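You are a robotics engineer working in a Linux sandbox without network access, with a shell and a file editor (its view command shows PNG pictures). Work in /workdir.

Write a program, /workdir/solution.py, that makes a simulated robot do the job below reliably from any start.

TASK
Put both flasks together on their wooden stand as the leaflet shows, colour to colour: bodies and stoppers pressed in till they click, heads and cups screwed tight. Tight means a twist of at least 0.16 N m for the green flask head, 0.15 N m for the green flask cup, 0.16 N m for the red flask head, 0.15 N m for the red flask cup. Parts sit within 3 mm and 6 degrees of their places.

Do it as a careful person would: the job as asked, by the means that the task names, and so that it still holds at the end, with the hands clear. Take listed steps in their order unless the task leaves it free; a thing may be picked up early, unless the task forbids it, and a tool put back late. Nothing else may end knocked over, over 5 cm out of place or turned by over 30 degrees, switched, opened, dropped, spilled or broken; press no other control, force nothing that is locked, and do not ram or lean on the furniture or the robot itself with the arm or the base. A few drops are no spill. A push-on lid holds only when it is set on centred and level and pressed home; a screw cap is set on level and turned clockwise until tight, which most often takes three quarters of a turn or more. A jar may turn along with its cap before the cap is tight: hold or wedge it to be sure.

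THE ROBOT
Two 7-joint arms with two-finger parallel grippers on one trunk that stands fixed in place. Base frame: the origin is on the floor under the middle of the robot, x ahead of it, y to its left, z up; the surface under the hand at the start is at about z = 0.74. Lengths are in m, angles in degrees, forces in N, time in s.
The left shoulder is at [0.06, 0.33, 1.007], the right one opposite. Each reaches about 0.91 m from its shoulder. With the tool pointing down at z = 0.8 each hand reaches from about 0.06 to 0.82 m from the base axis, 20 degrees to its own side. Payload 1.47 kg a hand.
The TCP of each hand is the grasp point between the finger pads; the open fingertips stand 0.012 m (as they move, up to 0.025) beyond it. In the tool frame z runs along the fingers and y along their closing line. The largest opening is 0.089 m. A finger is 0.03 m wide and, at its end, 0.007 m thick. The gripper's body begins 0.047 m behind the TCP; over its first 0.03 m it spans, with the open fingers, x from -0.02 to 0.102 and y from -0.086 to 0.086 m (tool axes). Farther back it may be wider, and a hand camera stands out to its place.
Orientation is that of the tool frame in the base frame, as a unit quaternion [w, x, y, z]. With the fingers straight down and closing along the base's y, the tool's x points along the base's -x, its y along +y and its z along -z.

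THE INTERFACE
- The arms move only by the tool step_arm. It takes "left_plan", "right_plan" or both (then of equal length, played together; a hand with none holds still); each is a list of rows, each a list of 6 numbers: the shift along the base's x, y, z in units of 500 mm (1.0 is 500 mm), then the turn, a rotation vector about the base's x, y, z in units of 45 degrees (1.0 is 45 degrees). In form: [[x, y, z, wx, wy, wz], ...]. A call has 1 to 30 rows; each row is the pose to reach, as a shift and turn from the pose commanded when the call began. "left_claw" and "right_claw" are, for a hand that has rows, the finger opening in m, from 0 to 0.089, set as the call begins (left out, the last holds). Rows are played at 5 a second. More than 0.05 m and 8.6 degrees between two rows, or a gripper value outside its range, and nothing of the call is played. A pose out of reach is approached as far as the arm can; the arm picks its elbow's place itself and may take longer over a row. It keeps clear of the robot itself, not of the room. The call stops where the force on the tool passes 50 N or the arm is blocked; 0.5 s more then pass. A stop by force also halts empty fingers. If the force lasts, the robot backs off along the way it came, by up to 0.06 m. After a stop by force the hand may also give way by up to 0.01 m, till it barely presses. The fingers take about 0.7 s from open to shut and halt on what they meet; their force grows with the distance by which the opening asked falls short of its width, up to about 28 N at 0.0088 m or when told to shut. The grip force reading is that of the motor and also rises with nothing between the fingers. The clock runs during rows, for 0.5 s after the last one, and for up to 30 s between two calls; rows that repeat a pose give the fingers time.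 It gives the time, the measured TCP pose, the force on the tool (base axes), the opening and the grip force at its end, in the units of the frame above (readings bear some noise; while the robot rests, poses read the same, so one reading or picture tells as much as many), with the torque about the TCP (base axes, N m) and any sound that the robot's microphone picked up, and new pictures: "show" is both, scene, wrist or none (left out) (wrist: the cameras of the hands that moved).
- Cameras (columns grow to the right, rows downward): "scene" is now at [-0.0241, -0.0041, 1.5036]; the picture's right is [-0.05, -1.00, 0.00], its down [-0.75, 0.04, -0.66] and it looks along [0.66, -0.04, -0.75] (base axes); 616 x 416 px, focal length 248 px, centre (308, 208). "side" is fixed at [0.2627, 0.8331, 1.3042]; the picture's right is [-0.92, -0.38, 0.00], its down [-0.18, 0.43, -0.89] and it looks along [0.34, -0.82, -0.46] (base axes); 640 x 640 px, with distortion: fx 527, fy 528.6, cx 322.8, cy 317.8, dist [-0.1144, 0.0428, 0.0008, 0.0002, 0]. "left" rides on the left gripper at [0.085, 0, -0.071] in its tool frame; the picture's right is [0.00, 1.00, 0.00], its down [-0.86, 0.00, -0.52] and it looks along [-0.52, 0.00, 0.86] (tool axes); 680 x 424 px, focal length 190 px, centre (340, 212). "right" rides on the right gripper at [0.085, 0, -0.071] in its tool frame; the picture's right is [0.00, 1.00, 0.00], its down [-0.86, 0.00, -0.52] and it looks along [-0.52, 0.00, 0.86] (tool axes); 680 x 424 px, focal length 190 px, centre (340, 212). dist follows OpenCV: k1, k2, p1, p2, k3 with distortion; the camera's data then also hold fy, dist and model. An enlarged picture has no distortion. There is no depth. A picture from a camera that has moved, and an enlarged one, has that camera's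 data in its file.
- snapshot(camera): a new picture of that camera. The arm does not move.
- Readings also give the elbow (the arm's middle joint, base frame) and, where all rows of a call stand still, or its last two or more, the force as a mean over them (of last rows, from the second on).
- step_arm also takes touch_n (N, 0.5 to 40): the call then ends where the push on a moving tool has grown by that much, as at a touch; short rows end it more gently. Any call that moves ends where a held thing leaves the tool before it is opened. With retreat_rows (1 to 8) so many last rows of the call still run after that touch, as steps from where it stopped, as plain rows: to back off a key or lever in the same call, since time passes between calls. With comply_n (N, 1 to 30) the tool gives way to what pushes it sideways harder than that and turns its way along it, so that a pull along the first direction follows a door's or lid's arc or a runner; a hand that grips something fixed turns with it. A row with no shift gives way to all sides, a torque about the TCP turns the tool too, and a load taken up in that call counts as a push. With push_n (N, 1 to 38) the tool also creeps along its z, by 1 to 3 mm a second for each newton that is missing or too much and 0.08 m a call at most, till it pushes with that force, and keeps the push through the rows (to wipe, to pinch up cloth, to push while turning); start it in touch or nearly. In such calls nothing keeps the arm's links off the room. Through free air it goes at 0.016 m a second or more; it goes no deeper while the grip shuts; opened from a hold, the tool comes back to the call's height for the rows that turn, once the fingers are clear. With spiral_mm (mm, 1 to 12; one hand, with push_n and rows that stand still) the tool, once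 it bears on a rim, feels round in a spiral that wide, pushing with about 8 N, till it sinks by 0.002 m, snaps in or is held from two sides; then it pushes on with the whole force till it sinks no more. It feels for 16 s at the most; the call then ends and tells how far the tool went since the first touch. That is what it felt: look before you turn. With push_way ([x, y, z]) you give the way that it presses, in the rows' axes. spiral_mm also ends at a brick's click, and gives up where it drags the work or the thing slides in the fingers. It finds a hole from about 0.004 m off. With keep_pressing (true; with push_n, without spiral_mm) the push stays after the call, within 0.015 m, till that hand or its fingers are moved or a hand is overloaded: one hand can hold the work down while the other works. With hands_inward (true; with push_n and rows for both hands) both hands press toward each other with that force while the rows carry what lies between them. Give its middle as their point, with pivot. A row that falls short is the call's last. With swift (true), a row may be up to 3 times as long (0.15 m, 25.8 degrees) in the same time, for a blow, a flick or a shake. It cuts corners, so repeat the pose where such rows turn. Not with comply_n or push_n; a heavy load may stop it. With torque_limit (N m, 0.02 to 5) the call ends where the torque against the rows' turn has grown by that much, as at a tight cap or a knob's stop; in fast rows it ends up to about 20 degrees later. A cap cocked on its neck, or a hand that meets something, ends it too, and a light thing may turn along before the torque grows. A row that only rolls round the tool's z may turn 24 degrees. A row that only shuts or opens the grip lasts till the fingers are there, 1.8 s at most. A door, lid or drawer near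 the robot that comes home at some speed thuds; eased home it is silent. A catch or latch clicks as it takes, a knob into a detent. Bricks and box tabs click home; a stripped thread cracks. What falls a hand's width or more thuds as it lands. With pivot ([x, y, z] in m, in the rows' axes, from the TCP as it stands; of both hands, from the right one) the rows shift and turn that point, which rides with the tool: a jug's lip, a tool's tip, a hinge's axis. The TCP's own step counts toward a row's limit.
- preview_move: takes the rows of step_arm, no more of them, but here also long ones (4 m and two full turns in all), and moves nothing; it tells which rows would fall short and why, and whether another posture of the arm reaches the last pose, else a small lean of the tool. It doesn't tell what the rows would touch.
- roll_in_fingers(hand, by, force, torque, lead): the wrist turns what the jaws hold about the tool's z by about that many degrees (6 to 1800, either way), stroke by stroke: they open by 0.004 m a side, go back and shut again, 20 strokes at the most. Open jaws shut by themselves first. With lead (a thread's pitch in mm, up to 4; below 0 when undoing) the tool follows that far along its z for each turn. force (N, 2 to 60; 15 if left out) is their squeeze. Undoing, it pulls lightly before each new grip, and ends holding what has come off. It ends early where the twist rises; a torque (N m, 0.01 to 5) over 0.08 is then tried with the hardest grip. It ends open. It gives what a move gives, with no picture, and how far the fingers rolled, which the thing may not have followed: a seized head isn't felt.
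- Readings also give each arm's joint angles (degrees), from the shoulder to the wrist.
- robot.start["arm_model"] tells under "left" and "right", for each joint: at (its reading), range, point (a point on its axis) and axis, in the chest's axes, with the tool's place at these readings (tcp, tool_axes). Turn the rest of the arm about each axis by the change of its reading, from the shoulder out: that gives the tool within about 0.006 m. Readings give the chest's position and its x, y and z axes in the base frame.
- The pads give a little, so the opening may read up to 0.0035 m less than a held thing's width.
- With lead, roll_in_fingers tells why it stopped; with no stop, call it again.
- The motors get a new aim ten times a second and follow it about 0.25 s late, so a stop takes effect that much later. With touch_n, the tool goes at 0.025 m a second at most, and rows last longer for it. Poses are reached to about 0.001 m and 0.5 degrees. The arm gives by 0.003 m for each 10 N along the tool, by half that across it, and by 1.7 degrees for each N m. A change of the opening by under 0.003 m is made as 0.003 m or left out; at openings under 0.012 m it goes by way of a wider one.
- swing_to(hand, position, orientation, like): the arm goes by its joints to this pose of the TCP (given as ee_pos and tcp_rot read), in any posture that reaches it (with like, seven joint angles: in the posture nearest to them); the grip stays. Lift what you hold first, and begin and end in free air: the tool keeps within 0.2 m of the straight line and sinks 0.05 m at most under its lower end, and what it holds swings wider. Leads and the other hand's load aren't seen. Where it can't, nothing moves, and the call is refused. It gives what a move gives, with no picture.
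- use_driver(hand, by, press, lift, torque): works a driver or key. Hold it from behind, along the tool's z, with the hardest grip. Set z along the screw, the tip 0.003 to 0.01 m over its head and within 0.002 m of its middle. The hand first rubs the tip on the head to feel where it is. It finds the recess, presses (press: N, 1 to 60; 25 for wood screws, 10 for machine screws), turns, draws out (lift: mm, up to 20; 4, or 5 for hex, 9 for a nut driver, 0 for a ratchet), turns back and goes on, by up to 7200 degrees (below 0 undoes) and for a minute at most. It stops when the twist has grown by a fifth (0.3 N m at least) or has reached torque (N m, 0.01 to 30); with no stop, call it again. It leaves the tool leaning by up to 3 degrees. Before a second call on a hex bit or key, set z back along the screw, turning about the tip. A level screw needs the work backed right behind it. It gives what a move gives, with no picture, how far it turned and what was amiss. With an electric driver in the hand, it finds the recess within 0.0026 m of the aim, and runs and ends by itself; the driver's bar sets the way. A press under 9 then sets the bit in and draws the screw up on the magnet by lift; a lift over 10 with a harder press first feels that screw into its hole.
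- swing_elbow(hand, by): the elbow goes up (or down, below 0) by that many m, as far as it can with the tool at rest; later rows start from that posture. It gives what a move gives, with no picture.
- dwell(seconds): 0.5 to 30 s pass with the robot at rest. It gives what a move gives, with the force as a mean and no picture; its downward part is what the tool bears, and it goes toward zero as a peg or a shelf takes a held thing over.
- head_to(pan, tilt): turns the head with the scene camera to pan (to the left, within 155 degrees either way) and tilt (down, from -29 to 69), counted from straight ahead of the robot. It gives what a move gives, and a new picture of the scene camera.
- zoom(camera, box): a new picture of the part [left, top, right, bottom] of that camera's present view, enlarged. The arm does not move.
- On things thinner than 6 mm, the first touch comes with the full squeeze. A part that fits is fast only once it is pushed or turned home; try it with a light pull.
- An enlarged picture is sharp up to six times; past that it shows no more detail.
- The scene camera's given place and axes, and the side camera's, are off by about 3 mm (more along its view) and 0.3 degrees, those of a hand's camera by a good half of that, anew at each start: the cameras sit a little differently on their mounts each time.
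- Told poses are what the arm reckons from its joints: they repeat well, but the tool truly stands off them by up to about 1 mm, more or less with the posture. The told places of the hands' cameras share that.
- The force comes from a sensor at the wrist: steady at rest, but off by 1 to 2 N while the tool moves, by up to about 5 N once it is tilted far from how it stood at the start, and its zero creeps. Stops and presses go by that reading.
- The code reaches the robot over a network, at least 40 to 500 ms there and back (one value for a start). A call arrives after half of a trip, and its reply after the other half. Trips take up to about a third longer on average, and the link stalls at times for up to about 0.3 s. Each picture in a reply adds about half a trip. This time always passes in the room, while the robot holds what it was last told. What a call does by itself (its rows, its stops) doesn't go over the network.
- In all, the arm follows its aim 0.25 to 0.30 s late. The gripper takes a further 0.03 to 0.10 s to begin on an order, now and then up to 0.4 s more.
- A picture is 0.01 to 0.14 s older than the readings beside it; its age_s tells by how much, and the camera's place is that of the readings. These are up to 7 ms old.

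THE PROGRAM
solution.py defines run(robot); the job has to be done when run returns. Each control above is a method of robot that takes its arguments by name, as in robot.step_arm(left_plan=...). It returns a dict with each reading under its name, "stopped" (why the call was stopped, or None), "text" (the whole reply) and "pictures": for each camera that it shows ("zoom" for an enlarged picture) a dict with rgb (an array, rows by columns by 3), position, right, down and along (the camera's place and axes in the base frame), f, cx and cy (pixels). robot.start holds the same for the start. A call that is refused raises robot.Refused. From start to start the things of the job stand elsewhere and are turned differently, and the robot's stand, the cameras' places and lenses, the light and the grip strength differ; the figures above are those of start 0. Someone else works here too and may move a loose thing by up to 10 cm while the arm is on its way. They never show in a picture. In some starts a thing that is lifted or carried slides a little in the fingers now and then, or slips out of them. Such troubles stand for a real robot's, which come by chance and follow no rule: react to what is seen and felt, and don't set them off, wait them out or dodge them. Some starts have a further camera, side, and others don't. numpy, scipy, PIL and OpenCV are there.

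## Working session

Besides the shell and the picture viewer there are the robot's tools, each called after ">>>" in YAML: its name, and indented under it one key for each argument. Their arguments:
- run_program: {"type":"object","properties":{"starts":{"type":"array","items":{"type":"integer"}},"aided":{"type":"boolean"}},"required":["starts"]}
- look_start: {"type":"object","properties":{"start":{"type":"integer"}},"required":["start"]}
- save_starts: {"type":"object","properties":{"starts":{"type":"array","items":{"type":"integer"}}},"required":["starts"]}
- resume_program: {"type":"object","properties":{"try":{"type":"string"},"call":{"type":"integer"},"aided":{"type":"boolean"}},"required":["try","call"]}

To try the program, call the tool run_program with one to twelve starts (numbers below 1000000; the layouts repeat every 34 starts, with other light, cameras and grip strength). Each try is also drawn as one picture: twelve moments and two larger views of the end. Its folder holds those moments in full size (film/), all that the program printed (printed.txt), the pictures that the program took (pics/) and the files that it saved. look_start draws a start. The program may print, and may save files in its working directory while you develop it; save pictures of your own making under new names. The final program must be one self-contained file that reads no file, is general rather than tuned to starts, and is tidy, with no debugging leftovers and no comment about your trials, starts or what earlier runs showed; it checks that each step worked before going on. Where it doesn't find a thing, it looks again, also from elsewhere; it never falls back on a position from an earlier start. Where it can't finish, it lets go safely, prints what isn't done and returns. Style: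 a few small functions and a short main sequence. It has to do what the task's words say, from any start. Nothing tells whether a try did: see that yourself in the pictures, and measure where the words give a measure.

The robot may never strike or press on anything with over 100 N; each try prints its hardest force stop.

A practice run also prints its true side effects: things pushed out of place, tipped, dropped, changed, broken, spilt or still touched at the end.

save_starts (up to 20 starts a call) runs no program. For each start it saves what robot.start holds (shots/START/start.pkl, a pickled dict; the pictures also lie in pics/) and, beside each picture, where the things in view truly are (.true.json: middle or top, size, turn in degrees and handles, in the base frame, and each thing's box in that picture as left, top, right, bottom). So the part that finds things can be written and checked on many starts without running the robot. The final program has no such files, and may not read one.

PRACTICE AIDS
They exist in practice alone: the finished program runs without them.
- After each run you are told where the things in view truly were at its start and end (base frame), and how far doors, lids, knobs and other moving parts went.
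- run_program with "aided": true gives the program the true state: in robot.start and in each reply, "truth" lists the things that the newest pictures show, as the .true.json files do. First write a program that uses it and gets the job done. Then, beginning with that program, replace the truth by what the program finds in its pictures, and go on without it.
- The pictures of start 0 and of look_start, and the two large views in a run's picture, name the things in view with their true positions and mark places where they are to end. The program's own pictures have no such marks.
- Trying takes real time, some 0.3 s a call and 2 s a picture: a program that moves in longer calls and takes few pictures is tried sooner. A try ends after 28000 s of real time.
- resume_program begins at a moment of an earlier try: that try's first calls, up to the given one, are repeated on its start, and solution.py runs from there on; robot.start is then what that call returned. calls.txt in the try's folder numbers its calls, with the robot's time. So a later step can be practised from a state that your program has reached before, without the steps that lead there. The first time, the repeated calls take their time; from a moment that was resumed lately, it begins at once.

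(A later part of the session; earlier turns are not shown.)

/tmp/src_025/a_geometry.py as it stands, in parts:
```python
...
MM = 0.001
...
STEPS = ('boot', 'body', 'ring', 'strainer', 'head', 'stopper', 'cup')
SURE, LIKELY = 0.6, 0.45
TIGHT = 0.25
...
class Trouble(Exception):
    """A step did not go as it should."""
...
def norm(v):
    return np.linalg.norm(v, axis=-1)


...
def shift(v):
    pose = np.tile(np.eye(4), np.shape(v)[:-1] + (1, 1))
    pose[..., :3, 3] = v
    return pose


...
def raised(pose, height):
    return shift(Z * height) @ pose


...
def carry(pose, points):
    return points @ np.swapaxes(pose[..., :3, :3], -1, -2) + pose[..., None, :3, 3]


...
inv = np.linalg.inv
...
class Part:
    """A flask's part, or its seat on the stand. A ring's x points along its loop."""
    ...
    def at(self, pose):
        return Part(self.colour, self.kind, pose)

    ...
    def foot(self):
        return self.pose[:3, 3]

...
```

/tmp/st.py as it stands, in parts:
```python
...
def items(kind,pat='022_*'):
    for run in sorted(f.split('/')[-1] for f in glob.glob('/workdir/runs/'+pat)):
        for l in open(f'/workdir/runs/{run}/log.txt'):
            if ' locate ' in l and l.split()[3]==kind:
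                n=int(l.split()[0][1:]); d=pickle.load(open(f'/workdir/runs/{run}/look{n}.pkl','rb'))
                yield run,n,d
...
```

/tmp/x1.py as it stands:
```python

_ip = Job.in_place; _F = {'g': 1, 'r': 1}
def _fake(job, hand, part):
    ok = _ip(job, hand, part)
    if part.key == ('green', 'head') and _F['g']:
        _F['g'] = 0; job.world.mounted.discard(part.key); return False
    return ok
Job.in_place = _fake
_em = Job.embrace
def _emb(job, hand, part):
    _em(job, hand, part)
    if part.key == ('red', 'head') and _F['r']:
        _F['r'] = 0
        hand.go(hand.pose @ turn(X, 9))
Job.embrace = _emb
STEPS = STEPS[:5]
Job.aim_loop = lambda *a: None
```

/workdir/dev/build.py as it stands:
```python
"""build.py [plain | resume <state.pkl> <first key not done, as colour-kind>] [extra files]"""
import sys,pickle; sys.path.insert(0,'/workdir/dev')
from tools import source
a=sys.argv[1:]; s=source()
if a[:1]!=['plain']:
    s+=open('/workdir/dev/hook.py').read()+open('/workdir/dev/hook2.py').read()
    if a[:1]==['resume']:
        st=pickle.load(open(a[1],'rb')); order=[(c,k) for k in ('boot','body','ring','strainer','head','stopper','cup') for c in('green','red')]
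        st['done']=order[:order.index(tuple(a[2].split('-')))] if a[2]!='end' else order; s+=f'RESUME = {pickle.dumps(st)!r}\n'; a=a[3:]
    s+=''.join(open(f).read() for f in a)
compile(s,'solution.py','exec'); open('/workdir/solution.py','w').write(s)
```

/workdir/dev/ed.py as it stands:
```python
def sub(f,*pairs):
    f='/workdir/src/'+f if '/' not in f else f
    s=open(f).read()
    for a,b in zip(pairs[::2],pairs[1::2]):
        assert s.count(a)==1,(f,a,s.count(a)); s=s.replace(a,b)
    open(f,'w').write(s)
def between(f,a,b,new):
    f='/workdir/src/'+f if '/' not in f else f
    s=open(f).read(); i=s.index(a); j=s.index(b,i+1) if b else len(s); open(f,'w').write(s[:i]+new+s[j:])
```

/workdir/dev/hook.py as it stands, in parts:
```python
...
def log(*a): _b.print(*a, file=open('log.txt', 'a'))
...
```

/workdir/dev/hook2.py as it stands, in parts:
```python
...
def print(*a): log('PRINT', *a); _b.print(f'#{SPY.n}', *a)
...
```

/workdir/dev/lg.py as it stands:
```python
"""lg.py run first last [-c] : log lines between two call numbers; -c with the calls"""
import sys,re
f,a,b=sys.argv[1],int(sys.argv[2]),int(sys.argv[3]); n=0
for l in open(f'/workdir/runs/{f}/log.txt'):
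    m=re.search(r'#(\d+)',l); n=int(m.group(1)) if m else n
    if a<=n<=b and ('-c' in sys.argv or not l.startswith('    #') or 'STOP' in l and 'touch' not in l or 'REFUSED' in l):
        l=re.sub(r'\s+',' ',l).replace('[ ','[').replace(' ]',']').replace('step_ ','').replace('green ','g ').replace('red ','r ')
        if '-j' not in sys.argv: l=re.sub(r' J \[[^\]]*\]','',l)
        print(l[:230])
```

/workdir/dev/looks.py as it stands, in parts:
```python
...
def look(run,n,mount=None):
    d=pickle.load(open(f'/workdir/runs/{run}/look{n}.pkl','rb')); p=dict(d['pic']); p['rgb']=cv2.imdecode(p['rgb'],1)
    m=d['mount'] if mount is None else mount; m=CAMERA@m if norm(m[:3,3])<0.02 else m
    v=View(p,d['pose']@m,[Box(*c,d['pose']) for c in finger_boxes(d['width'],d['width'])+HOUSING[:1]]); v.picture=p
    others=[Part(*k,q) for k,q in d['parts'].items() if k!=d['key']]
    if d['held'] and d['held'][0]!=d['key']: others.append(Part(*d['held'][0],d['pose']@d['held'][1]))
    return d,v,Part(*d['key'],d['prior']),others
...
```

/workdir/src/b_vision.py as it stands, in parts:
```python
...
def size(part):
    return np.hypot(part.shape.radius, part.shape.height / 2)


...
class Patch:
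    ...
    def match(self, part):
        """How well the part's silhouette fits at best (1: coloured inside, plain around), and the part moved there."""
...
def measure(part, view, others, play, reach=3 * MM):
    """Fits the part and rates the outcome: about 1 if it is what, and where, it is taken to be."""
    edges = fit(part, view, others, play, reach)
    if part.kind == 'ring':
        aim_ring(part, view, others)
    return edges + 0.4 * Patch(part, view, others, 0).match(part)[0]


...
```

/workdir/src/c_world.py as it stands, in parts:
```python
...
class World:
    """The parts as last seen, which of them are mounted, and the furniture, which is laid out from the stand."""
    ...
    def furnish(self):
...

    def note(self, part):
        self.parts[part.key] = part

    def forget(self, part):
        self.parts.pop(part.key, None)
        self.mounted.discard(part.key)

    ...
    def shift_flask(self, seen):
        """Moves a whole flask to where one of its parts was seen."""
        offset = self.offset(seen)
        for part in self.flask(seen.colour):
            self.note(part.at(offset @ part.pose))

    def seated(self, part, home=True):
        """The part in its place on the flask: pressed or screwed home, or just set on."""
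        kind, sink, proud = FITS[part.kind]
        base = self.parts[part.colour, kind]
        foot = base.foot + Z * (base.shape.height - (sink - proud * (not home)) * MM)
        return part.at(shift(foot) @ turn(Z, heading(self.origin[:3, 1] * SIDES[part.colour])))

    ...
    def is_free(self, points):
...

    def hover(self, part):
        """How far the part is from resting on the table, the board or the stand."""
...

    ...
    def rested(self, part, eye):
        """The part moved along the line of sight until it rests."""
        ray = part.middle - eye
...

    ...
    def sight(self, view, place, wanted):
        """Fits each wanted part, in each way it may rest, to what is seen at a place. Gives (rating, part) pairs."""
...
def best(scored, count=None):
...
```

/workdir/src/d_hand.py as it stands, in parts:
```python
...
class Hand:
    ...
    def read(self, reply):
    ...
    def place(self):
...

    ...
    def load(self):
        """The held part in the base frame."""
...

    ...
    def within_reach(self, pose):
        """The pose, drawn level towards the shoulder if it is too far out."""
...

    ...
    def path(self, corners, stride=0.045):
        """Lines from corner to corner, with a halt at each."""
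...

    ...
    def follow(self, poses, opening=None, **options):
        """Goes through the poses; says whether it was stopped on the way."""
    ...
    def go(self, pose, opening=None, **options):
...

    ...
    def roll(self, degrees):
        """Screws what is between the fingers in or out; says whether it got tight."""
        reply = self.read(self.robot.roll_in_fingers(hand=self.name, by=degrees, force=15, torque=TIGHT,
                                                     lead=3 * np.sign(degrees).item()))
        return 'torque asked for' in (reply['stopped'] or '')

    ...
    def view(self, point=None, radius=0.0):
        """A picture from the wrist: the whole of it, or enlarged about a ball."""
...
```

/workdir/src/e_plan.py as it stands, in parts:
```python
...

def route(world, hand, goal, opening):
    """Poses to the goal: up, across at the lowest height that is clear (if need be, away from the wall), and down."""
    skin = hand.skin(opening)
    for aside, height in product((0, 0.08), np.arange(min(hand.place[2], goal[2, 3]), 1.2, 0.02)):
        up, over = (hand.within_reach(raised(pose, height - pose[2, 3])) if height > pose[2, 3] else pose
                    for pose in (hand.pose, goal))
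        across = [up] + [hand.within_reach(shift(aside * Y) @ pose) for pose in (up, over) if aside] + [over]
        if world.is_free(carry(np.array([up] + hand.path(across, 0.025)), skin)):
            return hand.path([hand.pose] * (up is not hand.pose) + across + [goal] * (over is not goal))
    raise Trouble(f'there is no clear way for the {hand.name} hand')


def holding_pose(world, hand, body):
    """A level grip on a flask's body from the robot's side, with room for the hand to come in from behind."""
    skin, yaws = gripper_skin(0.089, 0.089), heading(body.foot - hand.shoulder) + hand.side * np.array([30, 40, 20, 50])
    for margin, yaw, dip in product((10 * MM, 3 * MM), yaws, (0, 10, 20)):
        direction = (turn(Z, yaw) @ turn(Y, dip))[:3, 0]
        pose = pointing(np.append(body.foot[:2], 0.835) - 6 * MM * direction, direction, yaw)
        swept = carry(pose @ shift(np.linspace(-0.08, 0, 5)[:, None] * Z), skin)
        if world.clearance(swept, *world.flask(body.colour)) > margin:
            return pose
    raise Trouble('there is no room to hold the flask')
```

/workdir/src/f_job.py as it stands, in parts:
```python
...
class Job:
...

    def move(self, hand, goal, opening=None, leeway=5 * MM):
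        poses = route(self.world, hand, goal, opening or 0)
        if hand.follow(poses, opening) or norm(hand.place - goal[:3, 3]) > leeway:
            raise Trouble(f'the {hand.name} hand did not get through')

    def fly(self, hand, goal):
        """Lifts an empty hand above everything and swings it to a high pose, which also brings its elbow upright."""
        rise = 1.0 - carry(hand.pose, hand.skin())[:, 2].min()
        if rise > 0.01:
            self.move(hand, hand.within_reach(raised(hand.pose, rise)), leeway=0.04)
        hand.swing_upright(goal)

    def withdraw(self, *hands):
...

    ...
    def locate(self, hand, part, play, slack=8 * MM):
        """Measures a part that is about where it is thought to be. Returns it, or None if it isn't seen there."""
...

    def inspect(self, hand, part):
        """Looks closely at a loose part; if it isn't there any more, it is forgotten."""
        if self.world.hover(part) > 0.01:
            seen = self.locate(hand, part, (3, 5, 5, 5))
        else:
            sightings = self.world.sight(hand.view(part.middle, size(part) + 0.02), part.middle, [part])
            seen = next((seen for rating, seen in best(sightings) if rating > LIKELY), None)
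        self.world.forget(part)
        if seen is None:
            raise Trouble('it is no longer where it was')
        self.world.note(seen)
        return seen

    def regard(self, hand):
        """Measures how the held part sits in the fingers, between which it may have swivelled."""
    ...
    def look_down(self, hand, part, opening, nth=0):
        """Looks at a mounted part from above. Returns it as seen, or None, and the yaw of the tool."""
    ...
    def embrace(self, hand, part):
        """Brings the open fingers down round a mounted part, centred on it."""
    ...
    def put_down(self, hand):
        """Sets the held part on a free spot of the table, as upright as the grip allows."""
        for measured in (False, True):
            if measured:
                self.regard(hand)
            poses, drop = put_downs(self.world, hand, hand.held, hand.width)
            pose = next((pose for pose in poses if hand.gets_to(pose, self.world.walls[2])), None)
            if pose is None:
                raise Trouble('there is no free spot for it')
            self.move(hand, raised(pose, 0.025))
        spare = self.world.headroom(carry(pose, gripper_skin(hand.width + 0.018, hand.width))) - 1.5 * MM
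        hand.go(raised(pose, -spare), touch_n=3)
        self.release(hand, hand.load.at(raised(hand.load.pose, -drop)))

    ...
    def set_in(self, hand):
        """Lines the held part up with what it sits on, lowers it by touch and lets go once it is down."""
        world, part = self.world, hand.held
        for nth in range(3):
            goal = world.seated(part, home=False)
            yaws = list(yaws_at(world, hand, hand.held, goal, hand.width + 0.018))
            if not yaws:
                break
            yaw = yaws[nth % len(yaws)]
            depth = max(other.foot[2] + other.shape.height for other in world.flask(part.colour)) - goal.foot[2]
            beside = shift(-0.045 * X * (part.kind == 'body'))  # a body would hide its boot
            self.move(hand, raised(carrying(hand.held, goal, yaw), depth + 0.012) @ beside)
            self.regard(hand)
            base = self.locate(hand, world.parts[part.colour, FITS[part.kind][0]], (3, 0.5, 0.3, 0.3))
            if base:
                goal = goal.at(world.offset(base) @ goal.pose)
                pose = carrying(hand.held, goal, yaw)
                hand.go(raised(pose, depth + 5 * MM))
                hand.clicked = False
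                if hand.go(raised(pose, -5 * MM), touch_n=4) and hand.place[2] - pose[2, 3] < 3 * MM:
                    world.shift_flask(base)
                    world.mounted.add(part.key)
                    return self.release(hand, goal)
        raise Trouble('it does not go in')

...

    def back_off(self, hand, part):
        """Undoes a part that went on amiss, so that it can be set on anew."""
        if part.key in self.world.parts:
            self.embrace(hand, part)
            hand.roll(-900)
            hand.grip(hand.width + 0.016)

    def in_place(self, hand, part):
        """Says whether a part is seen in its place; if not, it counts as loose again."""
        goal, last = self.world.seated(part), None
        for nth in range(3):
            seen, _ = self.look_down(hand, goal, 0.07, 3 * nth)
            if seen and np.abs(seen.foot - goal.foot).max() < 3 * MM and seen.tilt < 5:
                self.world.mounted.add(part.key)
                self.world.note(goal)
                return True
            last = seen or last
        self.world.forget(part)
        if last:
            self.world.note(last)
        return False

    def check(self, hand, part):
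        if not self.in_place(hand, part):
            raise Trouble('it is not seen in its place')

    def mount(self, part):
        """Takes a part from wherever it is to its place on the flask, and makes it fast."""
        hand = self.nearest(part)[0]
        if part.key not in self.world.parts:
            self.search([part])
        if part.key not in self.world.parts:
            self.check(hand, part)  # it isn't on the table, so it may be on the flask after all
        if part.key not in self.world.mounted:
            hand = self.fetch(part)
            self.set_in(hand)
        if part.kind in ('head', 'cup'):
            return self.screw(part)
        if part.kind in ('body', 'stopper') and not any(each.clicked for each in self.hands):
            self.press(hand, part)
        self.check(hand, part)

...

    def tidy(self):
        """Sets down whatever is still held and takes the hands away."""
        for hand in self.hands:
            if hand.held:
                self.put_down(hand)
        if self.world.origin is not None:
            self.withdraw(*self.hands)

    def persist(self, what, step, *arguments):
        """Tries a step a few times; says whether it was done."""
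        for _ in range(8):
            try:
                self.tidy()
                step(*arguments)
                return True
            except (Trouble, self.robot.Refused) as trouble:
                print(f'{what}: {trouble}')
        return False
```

View /workdir/runs/026_start4/film.png

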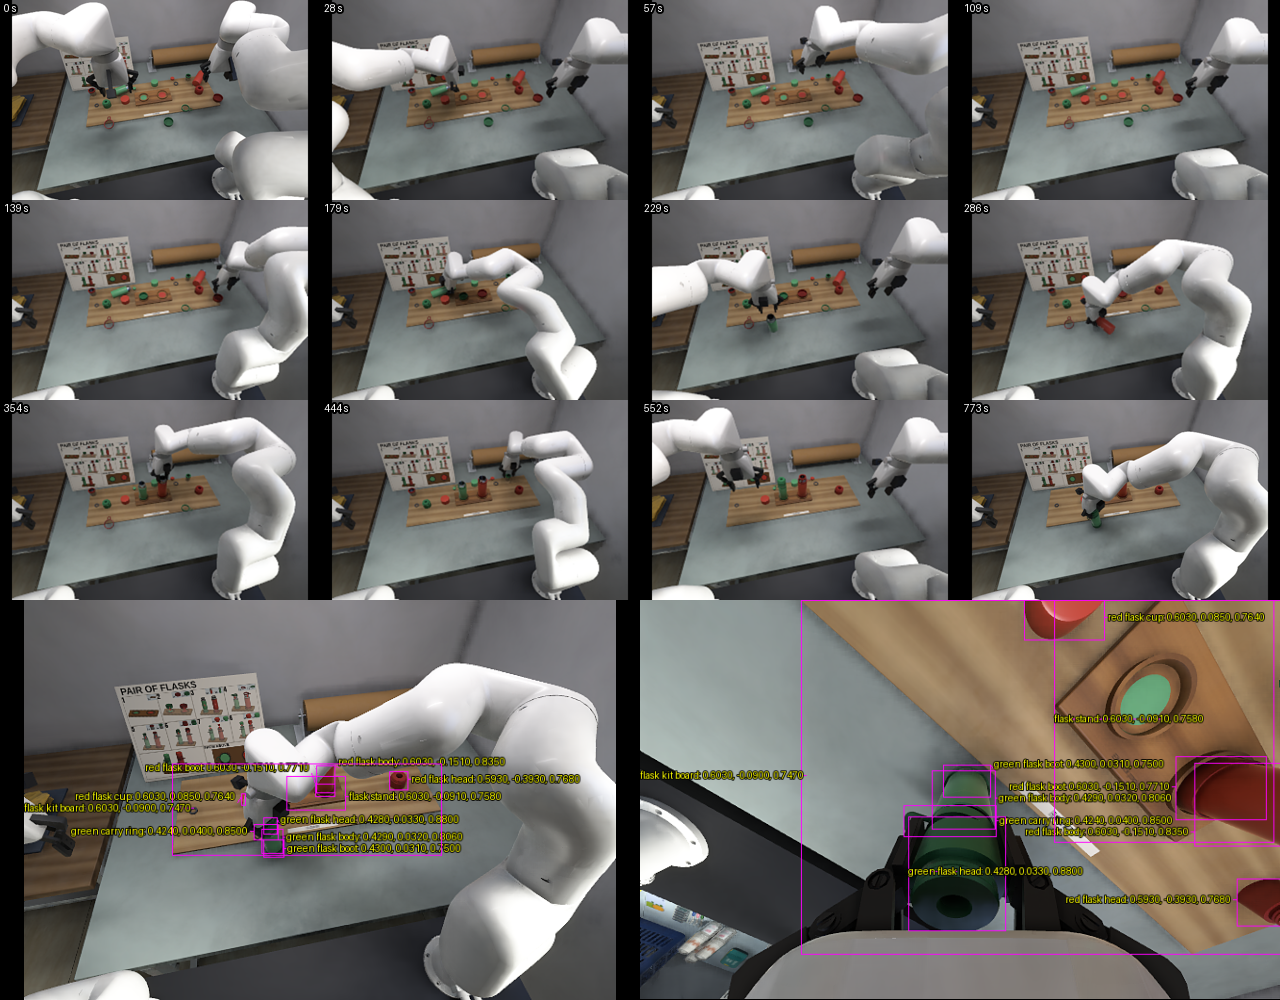

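```bash
cd /workdir && cat > dev/moved.py <<'E'
"""moved.py glob : parts that moved while they were not the target"""
import sys,glob,pickle,re,numpy as np
for r in sorted(glob.glob('/workdir/runs/'+sys.argv[1])):
    try: L=open(r+'/log.txt').read().split('\n')
    except: continue
    tg=[(int(m.group(2)),m.group(1)) for l in L if (m:=re.match(r'  mount (\w+ \w+) \(after #(\d+)',l))]
    last={}; out=[]
    for f in sorted(glob.glob(r+'/look*.pkl'),key=lambda f:int(re.findall(r'\d+',f)[-1])):
        n=int(re.findall(r'\d+',f)[-1]); T=pickle.load(open(f,'rb')).get('truth') or {}
        for k,t in T.items():
            c=np.array(t['centre']); name=('green' if 'green' in k or 'small' in k else 'red')+' '+k.split()[-1]
            if k in last and np.linalg.norm(c-last[k][0])>0.012:
                cur=[x for m,x in tg if m<n][-1:]
                if cur!=[name]: out.append(f'{k} #{last[k][1]}-{n} {np.linalg.norm(c-last[k][0])*1e3:.0f}mm tilt {t["tilt"]} during {cur}')
            last[k]=(c,n)
    if out: print(r.split('/')[-1],out[:5])
E
python3 dev/moved.py '02[0-5]_*' | cut -c1-420; python3 dev/lg.py 025_start7 186 199 -c | cut -c1-170;  python3 dev/lg.py 025_start11 286 293 -c | cut -c1-170
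```

```text
020_start0 ["green flask body #63-69 13mm tilt 90 during ['green boot']"]
022_start13 ["green flask body #63-69 13mm tilt 90 during ['green boot']"]
022_start17 ["green flask cup #464-478 24mm tilt 0 during ['red cup']"]
022_start19 ["green flask body #70-76 13mm tilt 90 during ['green boot']"]
022_start24 ["green flask body #68-73 13mm tilt 90 during ['green boot']"]
024_start19 ["green flask body #74-80 13mm tilt 90 during ['green boot']"]
024_start20 ["green flask body #65-71 13mm tilt 90 during ['green boot']"]
024_start23 ["green flask body #67-73 14mm tilt 90 during ['green boot']"]
024_start24 ["green flask body #99-104 13mm tilt 90 during ['green boot']"]
024_start30 ["green flask body #71-76 14mm tilt 90 during ['green boot']", "red flask body #145-180 226mm tilt 90 during ['green ring']"]
025_start10 ["green flask body #66-72 13mm tilt 90 during ['green boot']"]
025_start11 ["green flask body #70-74 13mm tilt 90 during ['green boot']"]
025_start12 ["green flask body #62-68 13mm tilt 90 during ['green boot']"]
025_start30 ["green flask body #72-77 14mm tilt 90 during ['green boot']"]
025_start4 ["green flask body #72-77 13mm tilt 90 during ['green boot']"]
025_start6 ["green flask body #66-72 13mm tilt 90 during ['green boot']"]
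 #186 t302 r plan=1 claw=0.0 [764.9 -133.7 786.1] F [-0.8 -0.5 0.] Tz 0.00 w 52.8 
 put_down right (after #186, t302) 
 #187 preview right every row is in reach 
 #188 t307 r plan=20 [421.2 14.9 800.9] F [-0.4 -0.8 -1.6] Tz 0.01 w 52.8 
 #189 locate r body 0.79 moved [-1.2 -0.1 -1.6] [402.7 -0.2 789.8] t89.8 ERR [0.7 0.8 -0.2] t91 
 #190 preview right every row is in reach 
 #191 t309 r plan=2 [423.1 15.7 803.3] F [-0.7 -0.5 -1.4] Tz 0.00 w 52.8 
 #192 t311 r plan=2 touch_n=3 [422.2 15.2 779.5] F [-0.8 -0.8 -0.7] Tz 0.00 w 52.8 STOP stopped in row 1 (right hand): the force on the tool changed 
 #193 t313 r plan=1 claw=0.0708 [422.4 15.4 779.4] F [-0.6 -0.3 0.] Tz 0.00 w 70.5 
 #194 t316 r plan=9 [422.2 14.6 1021.9] F [-0.5 -0.6 -0.2] Tz 0.00 w 70.5 
 #195 t317 swing r [329.7 -420.7 1030.2] F [0.1 -0.1 0.] Tz 0.00 w 70.5 
 pick r body (after #195, t317) 
 #196 preview left every row is in reach 
 plan left direct=False cost 29 pitch 60 tilt 30 yaw 40 gap 9 roomy=True 0.5s 
 #197 t321 l plan=12 claw=0.072 [427. 18.8 846.7] F [-0.1 0.5 0.] Tz 0.01 w 70.5 
 #198 inspect r body FAILED [46.6 9.7 3.3 -23.5] [403.8 -0. 768.5] t90.1 ERR [29.8 -80. 1.5] t90 
PRINT r body: it is no longer where it was 
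 #199 t324 l plan=5 [427.3 18.7 1024.1] F [0.1 0.2 -0.2] Tz -0.01 w 70.5 
 #286 t487 l plan=2 touch_n=3 [452.9 -1. 764.1] F [-0.1 0. 0.6] Tz 0.00 w 53.2 
 #287 t488 l plan=1 claw=0.0712 [452.9 -0.9 764.] F [-0.1 0.1 0.4] Tz 0.00 w 71.5 
 #288 t491 l plan=8 [452. -1. 1018.1] F [-0.1 0.1 0.2] Tz 0.01 w 71.5 
 #289 t493 swing l [330.2 420.1 1030.] F [-0.2 0.1 0.1] Tz -0.02 w 71.5 
 pick r ring (after #289, t493) 
 #290 preview right every row is in reach 
 plan right direct=True cost 2 pitch 0 tilt 0 yaw 1 gap 9 roomy=True 0.5s 
 #291 t497 r plan=12 claw=0.072 [452.7 0.1 834.] F [-0.1 -0.4 0.1] Tz 0.00 w 72.8 
 #292 inspect r ring FAILED [46.7 46.1 45.5 41.5 36.3] [452.7 -0.1 744.6] t0.1 y171 ERR [0.3 0.2 0.6] t0 y171.0 
PRINT r ring: it is no longer where it was 
 #293 t500 r plan=6 [452.1 -0. 1018.4] F [0.2 -0.2 0.4] Tz 0.00 w 72.8 
```

```bash
cd /workdir && python3 - <<'E'
import pickle
for n in (72,77,78,84):
    try:
        T=pickle.load(open(f'runs/025_start4/look{n}.pkl','rb'))['truth']; print(n,T['green flask body'])
    except Exception as e: print(n,e)
T=pickle.load(open(f'runs/025_start4/survey62.pkl','rb'))['truth']; print(T['green flask body'])
E
python3 dev/lg.py 025_start4 62 79 -c | cut -c1-170; python3 dev/lg.py 025_start11 293 322 | cut -c1-170; python3 dev/looks.py 025_start11 292
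```

```text
72 {'name': 'green flask body', 'centre': [0.682, 0.109, 0.773], 'size': [0.048, 0.048, 0.124], 'yaw': -83.0, 'tilt': 90, 'foot_top_z': [0.749, 0.797]}
77 {'name': 'green flask body', 'centre': [0.67, 0.105, 0.773], 'size': [0.048, 0.048, 0.124], 'yaw': -161.0, 'tilt': 90, 'foot_top_z': [0.74, 0.806]}
78 [Errno 2] No such file or directory: 'runs/025_start4/look78.pkl'
84 [Errno 2] No such file or directory: 'runs/025_start4/look84.pkl'
{'name': 'green flask body', 'centre': [0.682, 0.109, 0.773], 'size': [0.048, 0.048, 0.124], 'yaw': -83.0, 'tilt': 90, 'foot_top_z': [0.749, 0.797]}
 #62 t79 swing r [330.1 -419.6 1030.] F [0.1 -0.2 -0.2] Tz 0.01 w 88.8 
 identify 20 views; missing 
 g boot [404.8 -146.8 750.] t0.1 ERR [-0.2 -0.8 0.] t0 
 r boot [511. -489.3 759.] t0.1 ERR [-0. -0.3 0.] t0 
 g body [681.2 109.7 773.3] t89.7 ERR [-0.8 0.7 0.3] t90 
 r body [697.2 -433.1 776.1] t90.1 ERR [0.2 -0.1 0.1] t90 
 g ring [478.4 -268.6 753.5] t0.0 y-122 ERR [-1.1 -0.8 0.5] t0 y-122.0 
 r ring [453.2 184.8 751.] t14.2 y-3 ERR [-1.4 1.2 -3.] t15 y-4.0 
 g strainer [714.3 -355.4 771.] t0.1 ERR [0.3 -0.4 0.] t0 
 r strainer [697.6 286.1 771.] t0.1 ERR [-1.4 0.1 0.] t0 
 g head [590. 196.6 768.] t0.1 ERR [-1. 0.6 0.] t0 
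 r head [591.9 -393.5 768.] t0.0 ERR [-1.1 -0.5 0.] t0 
 g stopper [691.2 19.5 758.] t0.0 ERR [-0.8 -1.5 0.] t0 
 r stopper [736.8 -250.9 758.] t0.0 ERR [-1.2 -0.9 0.] t0 
 g cup [713.5 -120.5 764.5] t1.3 ERR [-1.5 -1.5 0.5] t0 
 r cup [601.9 85.3 764.1] t0.2 ERR [-1.1 0.3 0.1] t0 
 mount g boot (after #62, t79) 
 pick g boot (after #62, t79) 
 #63 preview right every row is in reach 
 plan right direct=True cost 6 pitch 0 tilt 0 yaw -0 gap 9 roomy=True 0.8s 
 #64 t112 r plan=9 claw=0.072 [404.8 -147.5 840.7] F [0. -0.3 0.2] Tz 0.01 w 72.0 
 #65 inspect g boot [160.2 160.1 92.3 76.4 72.7] moved [0.2 0.5 -0.] [405. -146.2 750.] t0.0 ERR [0. -0.2 0.] t0 
 #66 preview right every row is in reach 
 plan right direct=True cost 6 pitch 0 tilt 0 yaw -0 gap 9 roomy=True 0.4s 
 #67 t114 r plan=2 claw=0.072 [404.9 -146.4 841.1] F [0.2 -0.5 0.2] Tz 0.00 w 72.0 
 #68 t118 r plan=3 touch_n=5 [404.4 -146.1 771.4] F [0. -0.2 0.] Tz 0.01 w 72.0 
 #69 t120 r plan=1 claw=0.0 [404.5 -146.1 771.6] F [-0.1 -0.2 0.] Tz 0.01 w 54.0 
 set_in right (after #69, t120) 
 #70 t123 r plan=12 [602.2 -29.9 811.2] F [-0.1 -0.1 0.3] Tz 0.01 w 54.0 
 #71 locate g boot 1.36 moved [-0.1 -0.5 -0.] [602.6 -30.3 789.6] t0.1 ERR [-0.4 -0.3 -0.4] t0 
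 #72 locate g seat 1.27 moved [0.3 -0.6 -0.2] [602.6 -30.5 764.3] t0.0 
 #73 t125 r plan=2 [602.5 -30. 804.5] F [0.1 -0.2 0.4] Tz 0.03 w 54.0 
 #74 t126 r plan=2 touch_n=4 [602.9 -29.6 792.6] F [0.2 -0.3 0.5] Tz 0.00 w 54.0 STOP stopped in row 2 (right hand): the force on the tool changed 
 #75 t127 r plan=1 claw=0.072 [602.9 -29.6 792.6] F [-0.1 -0.2 0.] Tz 0.00 w 72.0 
 check right g boot (after #75, t127) 
 #76 t129 r plan=6 claw=0.07 [602.9 -31. 829.4] F [-0.1 -0.1 0.3] Tz 0.01 w 68.7 
 #77 locate g boot 1.61 moved [0.7 0.4 -0.] [603.4 -30.1 771.] t0.1 ERR [0.4 -1.1 -0.] t0 
 #78 t132 r plan=6 [602.5 -30.9 1019.] F [0.2 -0.4 0.1] Tz 0.00 w 68.7 
 #79 t135 swing r [330.5 -420.2 1029.7] F [0.1 -0.3 0.3] Tz 0.01 w 68.7 
 mount r boot (after #79, t135) 
 pick r boot (after #79, t135) 
 mount r ring (after #294, t502) 
 search (after #294, t502) 
 identify 2 views; missing 
 r ring [451.8 -1.4 744.5] t0.1 y171 ERR [-0.6 -1. 0.5] t0 y171.0 
 pick r ring (after #308, t519) 
 plan right direct=True cost 2 pitch 0 tilt 0 yaw 1 gap 9 roomy=True 0.5s 
 #311 inspect r ring [108.1 106.8 46.6 44.4 41.2] moved [0.2 1.2 0.] [452. -0.1 744.5] t0.1 y171 ERR [-0.4 0.2 0.5] t0 y171.0 
 plan right direct=True cost 2 pitch 0 tilt 0 yaw 1 gap 9 roomy=True 0.2s 
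 set_in right (after #315, t532) 
 #318 locate r ring 0.97 moved [0. -0.2 0.1] [654. -50.1 920.9] t0.1 y-90 ERR [0. -0.6 -0.1] t0 y-90.0 
 #319 locate r body 0.88 moved [-1.2 -0.4 0.3] [652.4 -49.7 834.7] t0.1 ERR [-0.6 -0.7 -0.3] t0 
 check right r ring (after #322, t544) 
```

View /tmp/o.png

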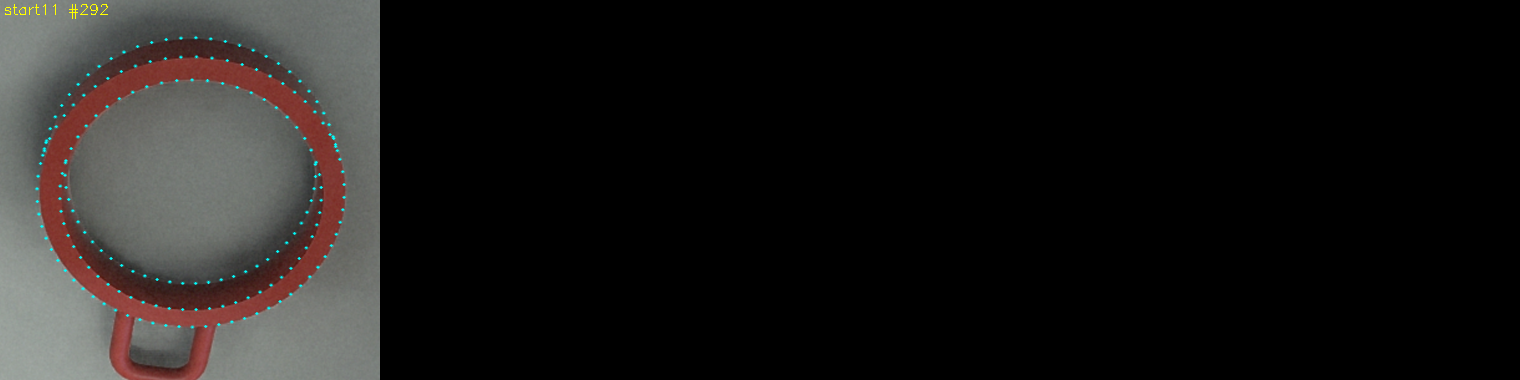

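```bash
cd /workdir && cat dev/looks.py | cut -c1-220; grep -n "def " dev/tools.py
```

```text
import sys,os; os.environ['OMP_NUM_THREADS']='1'
sys.path.insert(0,'/workdir/dev')
from tools import *
ns={}; exec(source('f'),ns); globals().update(ns)
def look(run,n,mount=None):
    d=pickle.load(open(f'/workdir/runs/{run}/look{n}.pkl','rb')); p=dict(d['pic']); p['rgb']=cv2.imdecode(p['rgb'],1)
    m=d['mount'] if mount is None else mount; m=CAMERA@m if norm(m[:3,3])<0.02 else m
    v=View(p,d['pose']@m,[Box(*c,d['pose']) for c in finger_boxes(d['width'],d['width'])+HOUSING[:1]]); v.picture=p
    others=[Part(*k,q) for k,q in d['parts'].items() if k!=d['key']]
    if d['held'] and d['held'][0]!=d['key']: others.append(Part(*d['held'][0],d['pose']@d['held'][1]))
    return d,v,Part(*d['key'],d['prior']),others
def numbers(run): return sorted(int(f.split('look')[-1][:-4]) for f in glob.glob(f'/workdir/runs/{run}/look*.pkl'))
def state(run,n=None):
    n=n or max(int(f.split('state')[-1][:-4]) for f in glob.glob(f'/workdir/runs/{run}/state*.pkl')); return pickle.load(open(f'/workdir/runs/{run}/state{n}.pkl','rb'))
def sheet(items,cols=4,size=380,plain=False):
    ims=[]
    for run,n in items:
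        d,v,p,o=look(run,n); s=p.at(d['seen'] if d['seen'] is not None else d['prior'])
        for parts in ([[]] if plain else [])+[[s]]:
            im=overlay(ns,v.picture,parts,v,o,crop=(s.middle,ns['size'](s)*1.25),size=size); cv2.putText(im,f'{run[-7:]} #{n}',(3,14),0,.5,(255,255,0),1); ims.append(im)
    ims+=[0*ims[0]]*(-len(ims)%cols); cv2.imwrite('/tmp/o.png',np.vstack([np.hstack(ims[i:i+cols]) for i in range(0,len(ims),cols)])[...,::-1])
if __name__=='__main__': sheet([(sys.argv[1],int(n)) for n in sys.argv[2:] if n!='-p'],plain='-p' in sys.argv)
3:def source(upto='z'): return ''.join(open(f).read() for f in sorted(glob.glob('/workdir/src/*.py')) if f.split('/')[-1][0]<=upto)
7:def key(name): return ('green' if 'green' in name or 'small' in name else 'red'),name.split()[-1]
8:def truths(T):
18:def overlay(ns,pic,parts,view=None,others=(),crop=None,scale=1,size=340):
```

```bash
cd /workdir && cat > /tmp/r1.py <<'E'
import sys; sys.path.insert(0,'/workdir/dev')
from looks import *
np.set_printoptions(precision=1,suppress=True)
d,v,p,o=look('025_start11',292)
w=World()
for k,q in d['parts'].items(): w.note(Part(*k,q))
w.furnish()
print('hover',w.hover(p)*1e3,p.middle*1e3)
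g=w.rested(p.at(p.pose),v.eye); print(g.middle*1e3)
for reach in (size(p)/9,0.002,0.001):
    h=g.at(g.pose); print(round(reach*1e3,1),measure(h,v,o,(5,4,3,3),reach),h.middle*1e3,h.tilt)
for s,h in best(w.sight(v,p.middle,[p])): print(round(s,2),h.middle*1e3,round(h.tilt,1))
E
python3 /tmp/r1.py
```

```text
hover 0.06374081534921139 [452.7  -0.1 744.6]
[452.7  -0.1 744.5]
3.0 0.41500899621347853 [454.8   0.9 742.7] 2.997023095736136
2.0 1.0789095264949673 [452.1  -0.4 743.6] 0.794543705044402
1.0 1.0757990151190397 [452.1  -0.4 743.6] 0.7950262525138246
0.34 [456.1   1.2 744.5] 0.0
0.33 [457.7   1.6 752.2] 17.3
0.33 [457.9   0.7 752.3] 13.0
0.32 [458.3  -0.9 750.2] 12.4
0.27 [456.5   0.9 745.9] 3.0
```

```bash
cd /workdir && python3 - <<'E'
import sys; sys.path.insert(0,'dev')
from ed import sub, between
between('f_job.py','    def move(self','    def fly(self','''    def move(self, hand, goal, opening=None, leeway=5 * MM):
        """Goes to a pose over all that is in the way. A load may hang lower than thought, so it comes down by touch."""
        across, down = route(self.world, hand, goal, opening or 0)
        blocked = hand.follow(across if hand.held else across + down, opening)
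        if hand.held and not blocked:
            hand.follow(down, touch_n=10)
        if blocked or norm(hand.place - goal[:3, 3]) > leeway:
            raise Trouble(f'the {hand.name} hand did not get through')

''')
between('f_job.py','    def inspect(self','        self.world.forget(part)\n        if seen is None','''    def inspect(self, hand, part):
        """Looks closely at a loose part; if it isn't there any more, it is forgotten."""
        sightings = []
        if self.world.hover(part) < 0.01:
            sightings = best(self.world.sight(hand.view(part.middle, size(part) + 0.02), part.middle, [part]))
        seen = sightings[0][1] if sightings and sightings[0][0] > LIKELY else self.locate(hand, part, (3, 5, 5, 5))
''')
sub('f_job.py',
'"""Lifts an empty hand above everything and swings','"""Lifts a hand above everything and swings',
"self.move(hand, raised(pose, 0.025))","self.move(hand, raised(pose, 0.025), leeway=np.inf)",
"""                if hand.go(raised(pose, -5 * MM), touch_n=4) and hand.place[2] - pose[2, 3] < 3 * MM:
""",
"""                if not hand.go(raised(pose, -5 * MM), touch_n=4) or hand.load.foot[2] > goal.foot[2] + 3 * MM:
                    self.regard(hand)  # it may have slid in the fingers
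                if hand.load.foot[2] < goal.foot[2] + 3 * MM:
""")
between('f_job.py','    def back_off(self','    def check(self','''    def back_off(self, hand, part):
        """Unscrews a part that went on amiss and keeps it in the hand, so that it can be set on anew."""
        if part.key in self.world.parts:
            self.embrace(hand, part)
            held = part.at(inv(hand.pose) @ self.world.parts[part.key].pose)
            if hand.roll(-900):
                hand.held = held
                self.world.forget(part)

    def in_place(self, hand, part):
        """Says whether a part is seen in its place. One that is seen amiss counts as loose, unless it may be fast."""
        goal, last = self.world.seated(part), None
        for nth in range(3):
            seen, _ = self.look_down(hand, goal, 0.07, 3 * nth)
            if seen and np.abs(seen.foot - goal.foot).max() < 3 * MM and seen.tilt < 5:
                self.world.note(goal, mounted=True)
                return True
            last = seen or last
        self.world.forget(part)
        if last:
            self.world.note(last, mounted=part.kind in PRESSED + SCREWED)
        return False

''')
sub('f_job.py',
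"if part.kind in ('head', 'cup'):\n            return","if part.kind in SCREWED:\n            return",
"if part.kind in ('body', 'stopper') and not","if part.kind in PRESSED and not")
sub('a_geometry.py',"SURE, LIKELY =","PRESSED, SCREWED = ('body', 'stopper'), ('head', 'cup')\nSURE, LIKELY =")
sub('c_world.py',"""    def note(self, part):
        self.parts[part.key] = part
""","""    def note(self, part, mounted=False):
        self.parts[part.key] = part
        if mounted:
            self.mounted.add(part.key)
""")
sub('d_hand.py','''"""Screws what is between the fingers in or out; says whether it got tight."""''','''"""Screws what is between the fingers in or out; says whether it got tight, or came off."""''',
"return 'torque asked for' in (reply['stopped'] or '')","return ('torque asked for' if degrees > 0 else 'come off') in (reply['stopped'] or '')")
between('e_plan.py','def route(','def holding_pose','''def route(world, hand, goal, opening):
    """The poses up and across, at the lowest clear height and if need be away from the wall, and those down."""
    skin, lowest = hand.skin(opening), hand.place[2] if hand.held else min(hand.place[2], goal[2, 3])
    for aside, height in product((0, 0.08), np.arange(lowest, 1.2, 0.02)):
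        up, over = (hand.within_reach(raised(pose, height - pose[2, 3])) if height > pose[2, 3] else pose
                    for pose in (hand.pose, goal))
        across = [up] + [hand.within_reach(shift(aside * Y) @ pose) for pose in (up, over) if aside] + [over]
        if world.is_free(carry(np.array([up] + hand.path(across, 0.025)), skin)):
            return hand.path([hand.pose] * (up is not hand.pose) + across), hand.path([over, goal]) * (over is not goal)
    raise Trouble(f'there is no clear way for the {hand.name} hand')


''')
E
awk 'length>120{print FILENAME": "FNR": "length}' src/*; /tmp/mk.sh 29 33 0 1; python3 dev/build.py resume runs/025_start4/state329.pkl green-head /tmp/x1.py
```

```text
0 53s t578 swings 61 limit 13 g-headl; J3 -72 g-bodyl; swing 53 r-cup; elbow 368 g-cup; wrist 236 search*; OK
1 44s t586 swings 61 limit 14 r-headl; J3 -56 calibr; swing 53 r-cup; elbow 173 prep*; wrist 218 search*; OK
29 72s t676 swings 66 limit -2 r-bodyl; J3 -56 prepr; swing 53 r-cup; elbow 294 prep*; wrist 248 search*; OK
33 56s t637 swings 64 limit 13 g-cupr; J3 -47 searchl; swing 53 r-cup; elbow 268 prep*; wrist 227 search*; OK
```

>>> resume_program:
  try: "025_start4"
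  call: 329
  aided: true

```text
start 4: the program ran to its end; ended at 1075 s after 183 calls; force stops 0; side effects: none; picture: runs/027_start4/film.png
truly, at the start (base frame, m): green flask boot middle [0.405, -0.146, 0.75], turned -176.0 degrees; green carry ring middle [0.475, -0.275, 0.753], turned -122.0 degrees; small tea strainer middle [0.714, -0.355, 0.771], turned -24.0 degrees; red flask boot middle [0.511, -0.489, 0.759], turned -32.0 degrees; red carry ring middle [0.463, 0.183, 0.754], turned -4.0 degrees; large tea strainer middle [0.699, 0.286, 0.771], turned -106.0 degrees; green flask body middle [0.682, 0.109, 0.773], turned -83.0 degrees; green flask head middle [0.591, 0.196, 0.768], turned -147.0 degrees; green spout stopper middle [0.692, 0.021, 0.758], turned -170.0 degrees; green flask cup middle [0.715, -0.119, 0.764], turned 77.0 degrees; red flask body middle [0.697, -0.433, 0.776], turned -42.0 degrees; red flask head middle [0.593, -0.393, 0.768], turned -116.0 degrees; red spout stopper middle [0.738, -0.25, 0.758], turned 51.0 degrees; red flask cup middle [0.603, 0.085, 0.764], turned -90.0 degrees; flask stand middle [0.603, -0.09, 0.758], turned -90.0 degrees; flask kit board middle [0.603, -0.09, 0.747], turned -90.0 degrees
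truly, at the end (base frame, m): green flask boot middle [0.602, -0.027, 0.771], turned -159.0 degrees; green carry ring middle [0.603, -0.019, 0.869], turned 84.0 degrees; small tea strainer middle [0.602, -0.027, 0.875], turned 6.0 degrees; red flask boot middle [0.601, -0.148, 0.771], turned -15.0 degrees; red carry ring middle [0.602, -0.156, 0.887], turned -91.0 degrees; large tea strainer middle [0.601, -0.148, 0.893], turned -144.0 degrees; green flask body middle [0.602, -0.027, 0.826], turned -170.0 degrees; green flask head middle [0.602, -0.027, 0.894], turned -133.0 degrees; green spout stopper middle [0.692, 0.021, 0.758], turned -170.0 degrees; green flask cup middle [0.715, -0.119, 0.764], turned 77.0 degrees; red flask body middle [0.601, -0.148, 0.835], turned 73.0 degrees; red flask head middle [0.601, -0.148, 0.912], turned -91.0 degrees; red spout stopper middle [0.738, -0.25, 0.758], turned 51.0 degrees; red flask cup middle [0.603, 0.085, 0.764], turned -90.0 degrees
#41 green head: it is not seen in its place
#56 green head: it is no longer where it was
#183 Both flasks are put together.
end t1075 calls 183
```

```bash
cd /workdir && python3 dev/lg.py 027_start4 33 58 -c | cut -c1-200; echo ...; python3 dev/lg.py 027_start4 59 183 | grep -v "plan \|locate" | cut -c1-200; python3 dev/lg.py 027_start4 140 183 -c | grep -A12 "roll_" | cut -c1-200
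```

```text
 #33 t638 r plan=2 claw=0.064 [602.1 -28.3 938.9] F [-0.4 -0.7 0.1] Tz 0.02 w 63.9 
 #34 t640 r plan=2 touch_n=5 [602.9 -29.2 909.2] F [-0.1 -0.5 0.] Tz 0.03 w 63.9 
 #35 t700 roll_ r by=-900 force=15 torque=0.25 lead=-3 [601.9 -29.3 921.3] F [-0.2 -0.5 -0.3] Tz 0.02 w 48.0 STOP it has come off its thread and is still held fingers rolled: -721.0 
 #36 t701 r plan=5 [601.6 -29.4 1035.] F [-0.2 -0.6 -0.2] Tz 0.03 w 48.0 
 #37 t705 swing r [329.9 -419.7 1030.4] F [-0.2 -0.6 -0.3] Tz 0.04 w 48.0 
 #38 t707 l plan=1 claw=0.089 [595.4 -28.6 836.1] F [-2.1 -2.5 0.2] Tz 0.40 w 88.8 
 #39 t708 l plan=3 [516.6 -22.9 835.] F [-2.1 -2. 0.3] Tz 0.34 w 88.8 
 #40 t710 l plan=7 [500.3 121.7 1019.9] F [-2.1 -2.4 0.2] Tz 0.39 w 88.8 
 #41 t714 swing l [450.3 120.8 1050.1] F [-0.5 -0.6 -0.2] Tz 0.01 w 88.8 
PRINT g head: it is not seen in its place 
 put_down right (after #41, t714) 
 #42 preview right every row is in reach 
 #43 t717 r plan=11 [404.3 -0.4 1030.3] F [2.3 -1.7 0.2] Tz -0.20 w 48.0 
 #44 t719 r plan=7 touch_n=10 [406.6 1.2 1014.6] F [1. -1.1 1.] Tz -0.06 w 48.0 STOP stopped in row 1 (right hand): the force on the tool changed 
 #45 locate g head 1.28 moved [0. -1. -0.6] [406.8 1.1 998.3] t1.3 ERR [-0.2 -0.9 0.3] t2 
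 #46 preview right every row is in reach 
 #47 t721 r plan=2 [404.2 0. 1015.3] F [2.3 -1.3 2.] Tz -0.12 w 48.0 
 #48 t723 r plan=6 touch_n=10 [407. 0.2 997.7] F [1.6 -1.6 0.] Tz -0.09 w 48.0 STOP stopped in row 1 (right hand): the force on the tool changed 
 #49 t724 r plan=7 touch_n=3 [407.1 0.5 995.5] F [1.4 -1.1 -0.4] Tz -0.03 w 48.0 STOP stopped in row 1 (right hand): the force on the tool changed 
 #50 t725 r plan=1 claw=0.066 [407. 0.3 995.7] F [1. -1.6 0.5] Tz -0.06 w 66.0 heard: thud 
 #51 t728 swing l [330.4 419. 1030.2] F [-0.4 -0.7 -0.2] Tz 0.01 w 88.8 
 #52 t730 r plan=6 [406.4 0.6 1020.5] F [0. -0.2 0.3] Tz 0.03 w 66.0 
 #53 t732 swing r [330.8 -419.3 1030.1] F [-0.1 -0.2 0.] Tz 0.03 w 66.0 
 mount g head (after #53, t732) 
 pick g head (after #53, t732) 
 #54 preview right every row is in reach 
 plan right direct=True cost 5 pitch 0 tilt 2 yaw 11 gap 9 roomy=True 0.7s 
 #55 t736 r plan=11 claw=0.066 [406.2 -0.5 1062.2] F [0.1 -0.4 0.1] Tz 0.03 w 66.0 
 #56 locate g head -0.19 None 
 #56 inspect g head FAILED [-19.3 -20.2 -21.4] [407.3 0.6 979.2] t1.8 ERR [-7.7 -127.4 220.2] t180 
PRINT g head: it is no longer where it was 
 #57 t739 swing r [330.9 -419. 1030.6] F [0.1 -0.6 -0.2] Tz 0.02 w 66.0 
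 mount g head (after #57, t739) 
 search (after #57, t739) 
 #58 t741 l plan=1 claw=0.089 [329.9 420.5 1030.] F [-0.1 -0.3 -0.1] Tz 0.01 w 88.8 
...
 identify 1 views; missing 
 g head [413.7 128.9 759.] t180.0 ERR [-1.3 0.9 0.] t180 
 pick g head (after #70, t757) 
 #73 inspect g head [135.1 134.3 58. 52.9 52.3] moved [0.2 -0.7 0.] [413.9 128.2 759.] t179.9 ERR [-1.1 0.2 0.] t180 
 put_down left (after #77, t770) 
 pick g head (after #87, t787) 
 #90 inspect g head [141.8 138.6 53.1 46.7 44.6] moved [-0.3 -0.7 -0.4] [403. -51.1 763.7] t89.7 ERR [-1. -0.1 -0.3] t90 
 put_down right (after #94, t798) 
 pick g head (after #106, t818) 
 #109 inspect g head [123. 122.9 102.7 101.6 76.1] moved [-1. -0.2 0.4] [402.7 50.4 759.] t0.0 ERR [-0.3 -0.6 0.] t0 
 set_in right (after #113, t830) 
 screw g head (after #120, t840) 
 #134 t929 roll_ r by=900 force=15 torque=0.25 lead=3 [602.7 -27.7 909.6] F [0.1 -0.3 0.2] Tz 0.04 w 70.8 STOP the twist at the wrist rose to the torque asked for fingers rolled: 712.0 
 in_place right g head (after #134, t929) 
 mount r head (after #143, t946) 
 pick r head (after #143, t946) 
 #146 inspect r head [121.8 120.8 120.6 78.1 63.8] moved [0.9 0.4 0.] [592.8 -393.1 768.] t0.1 ERR [-0.2 -0.1 0.] t0 
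 set_in right (after #150, t958) 
 screw r head (after #157, t968) 
 #172 t1052 roll_ r by=900 force=15 torque=0.25 lead=3 [608.3 -152.5 935.1] F [0.3 -0.5 -0.3] Tz 0.02 w 68.7 STOP the twist at the wrist rose to the torque asked for fingers rolled: 676.0 
 in_place right r head (after #172, t1052) 
PRINT Both flasks are put together. 
 #172 t1052 roll_ r by=900 force=15 torque=0.25 lead=3 [608.3 -152.5 935.1] F [0.3 -0.5 -0.3] Tz 0.02 w 68.7 STOP the twist at the wrist rose to the torque asked for fingers rolled: 676.0 
 in_place right r head (after #172, t1052) 
 #173 t1057 r plan=19 claw=0.07 [603.2 -148.5 979.3] F [0.4 -0.7 0.3] Tz 0.02 w 68.7 
 #174 locate r head 1.04 moved [3.9 -0.3 1.6] [607. -149.3 912.8] t1.8 ERR [0. -0.3 0.8] t2 
 #175 t1060 r plan=10 claw=0.07 [603.3 -149.5 978.6] F [-0.1 -0.3 -0.3] Tz 0.03 w 68.7 
 #176 locate r head 1.04 moved [3.3 0.1 1.4] [606.5 -148.9 912.7] t1.8 ERR [-0.5 0.1 0.7] t2 
 #177 t1062 r plan=2 [603.1 -149.8 1018.9] F [0. -0.4 -0.3] Tz 0.03 w 68.7 
 #178 t1064 swing r [329.7 -420.1 1029.5] F [-0.2 -0.1 -0.4] Tz 0.02 w 68.7 
 #179 t1066 l plan=1 claw=0.089 [597.2 -146.6 835.] F [-2.1 -2.6 0.3] Tz 0.45 w 88.8 
 #180 t1067 l plan=3 [517.9 -132.3 835.1] F [-1.8 -2.7 0.5] Tz 0.47 w 88.8 
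 #181 t1069 l plan=7 [500.4 1.6 1020.1] F [-1.8 -2.7 0.7] Tz 0.46 w 88.8 
 #182 t1072 swing l [450.3 1.3 1050.4] F [-0.3 -1. 0.4] Tz 0.01 w 88.8 
 #183 t1075 swing l [330.5 420.1 1030.2] F [-0.5 -0.5 0.5] Tz 0.01 w 88.8 
```

```bash
cd /workdir && python3 - <<'E'
import sys; sys.path.insert(0,'dev')
from ed import sub, between
between('f_job.py','    def tidy(self','    def persist(self','''    def tidy(self):
        """Takes the hands away, the empty one first, and sets down whatever is still held."""
        for hand in sorted(self.hands, key=lambda hand: hand.held is not None):
            if hand.held:
                self.put_down(hand)
            if self.world.origin is not None:
                self.withdraw(hand)

''')
sub('f_job.py',"if seen and np.abs(seen.foot - goal.foot).max() < 3 * MM and seen.tilt < 5:",
"if seen and norm(seen.foot - goal.foot) < 5 * MM and seen.foot[2] < goal.foot[2] + 3 * MM and seen.tilt < 5:",
"""                    world.shift_flask(base)
                    world.mounted.add(part.key)
""","""                    world.shift_flask(base)
                    world.mounted.add(part.key)
""")
E
awk 'length>120{print FILENAME": "FNR": "length}' src/*; python3 dev/build.py
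```

```text
(no output)
```

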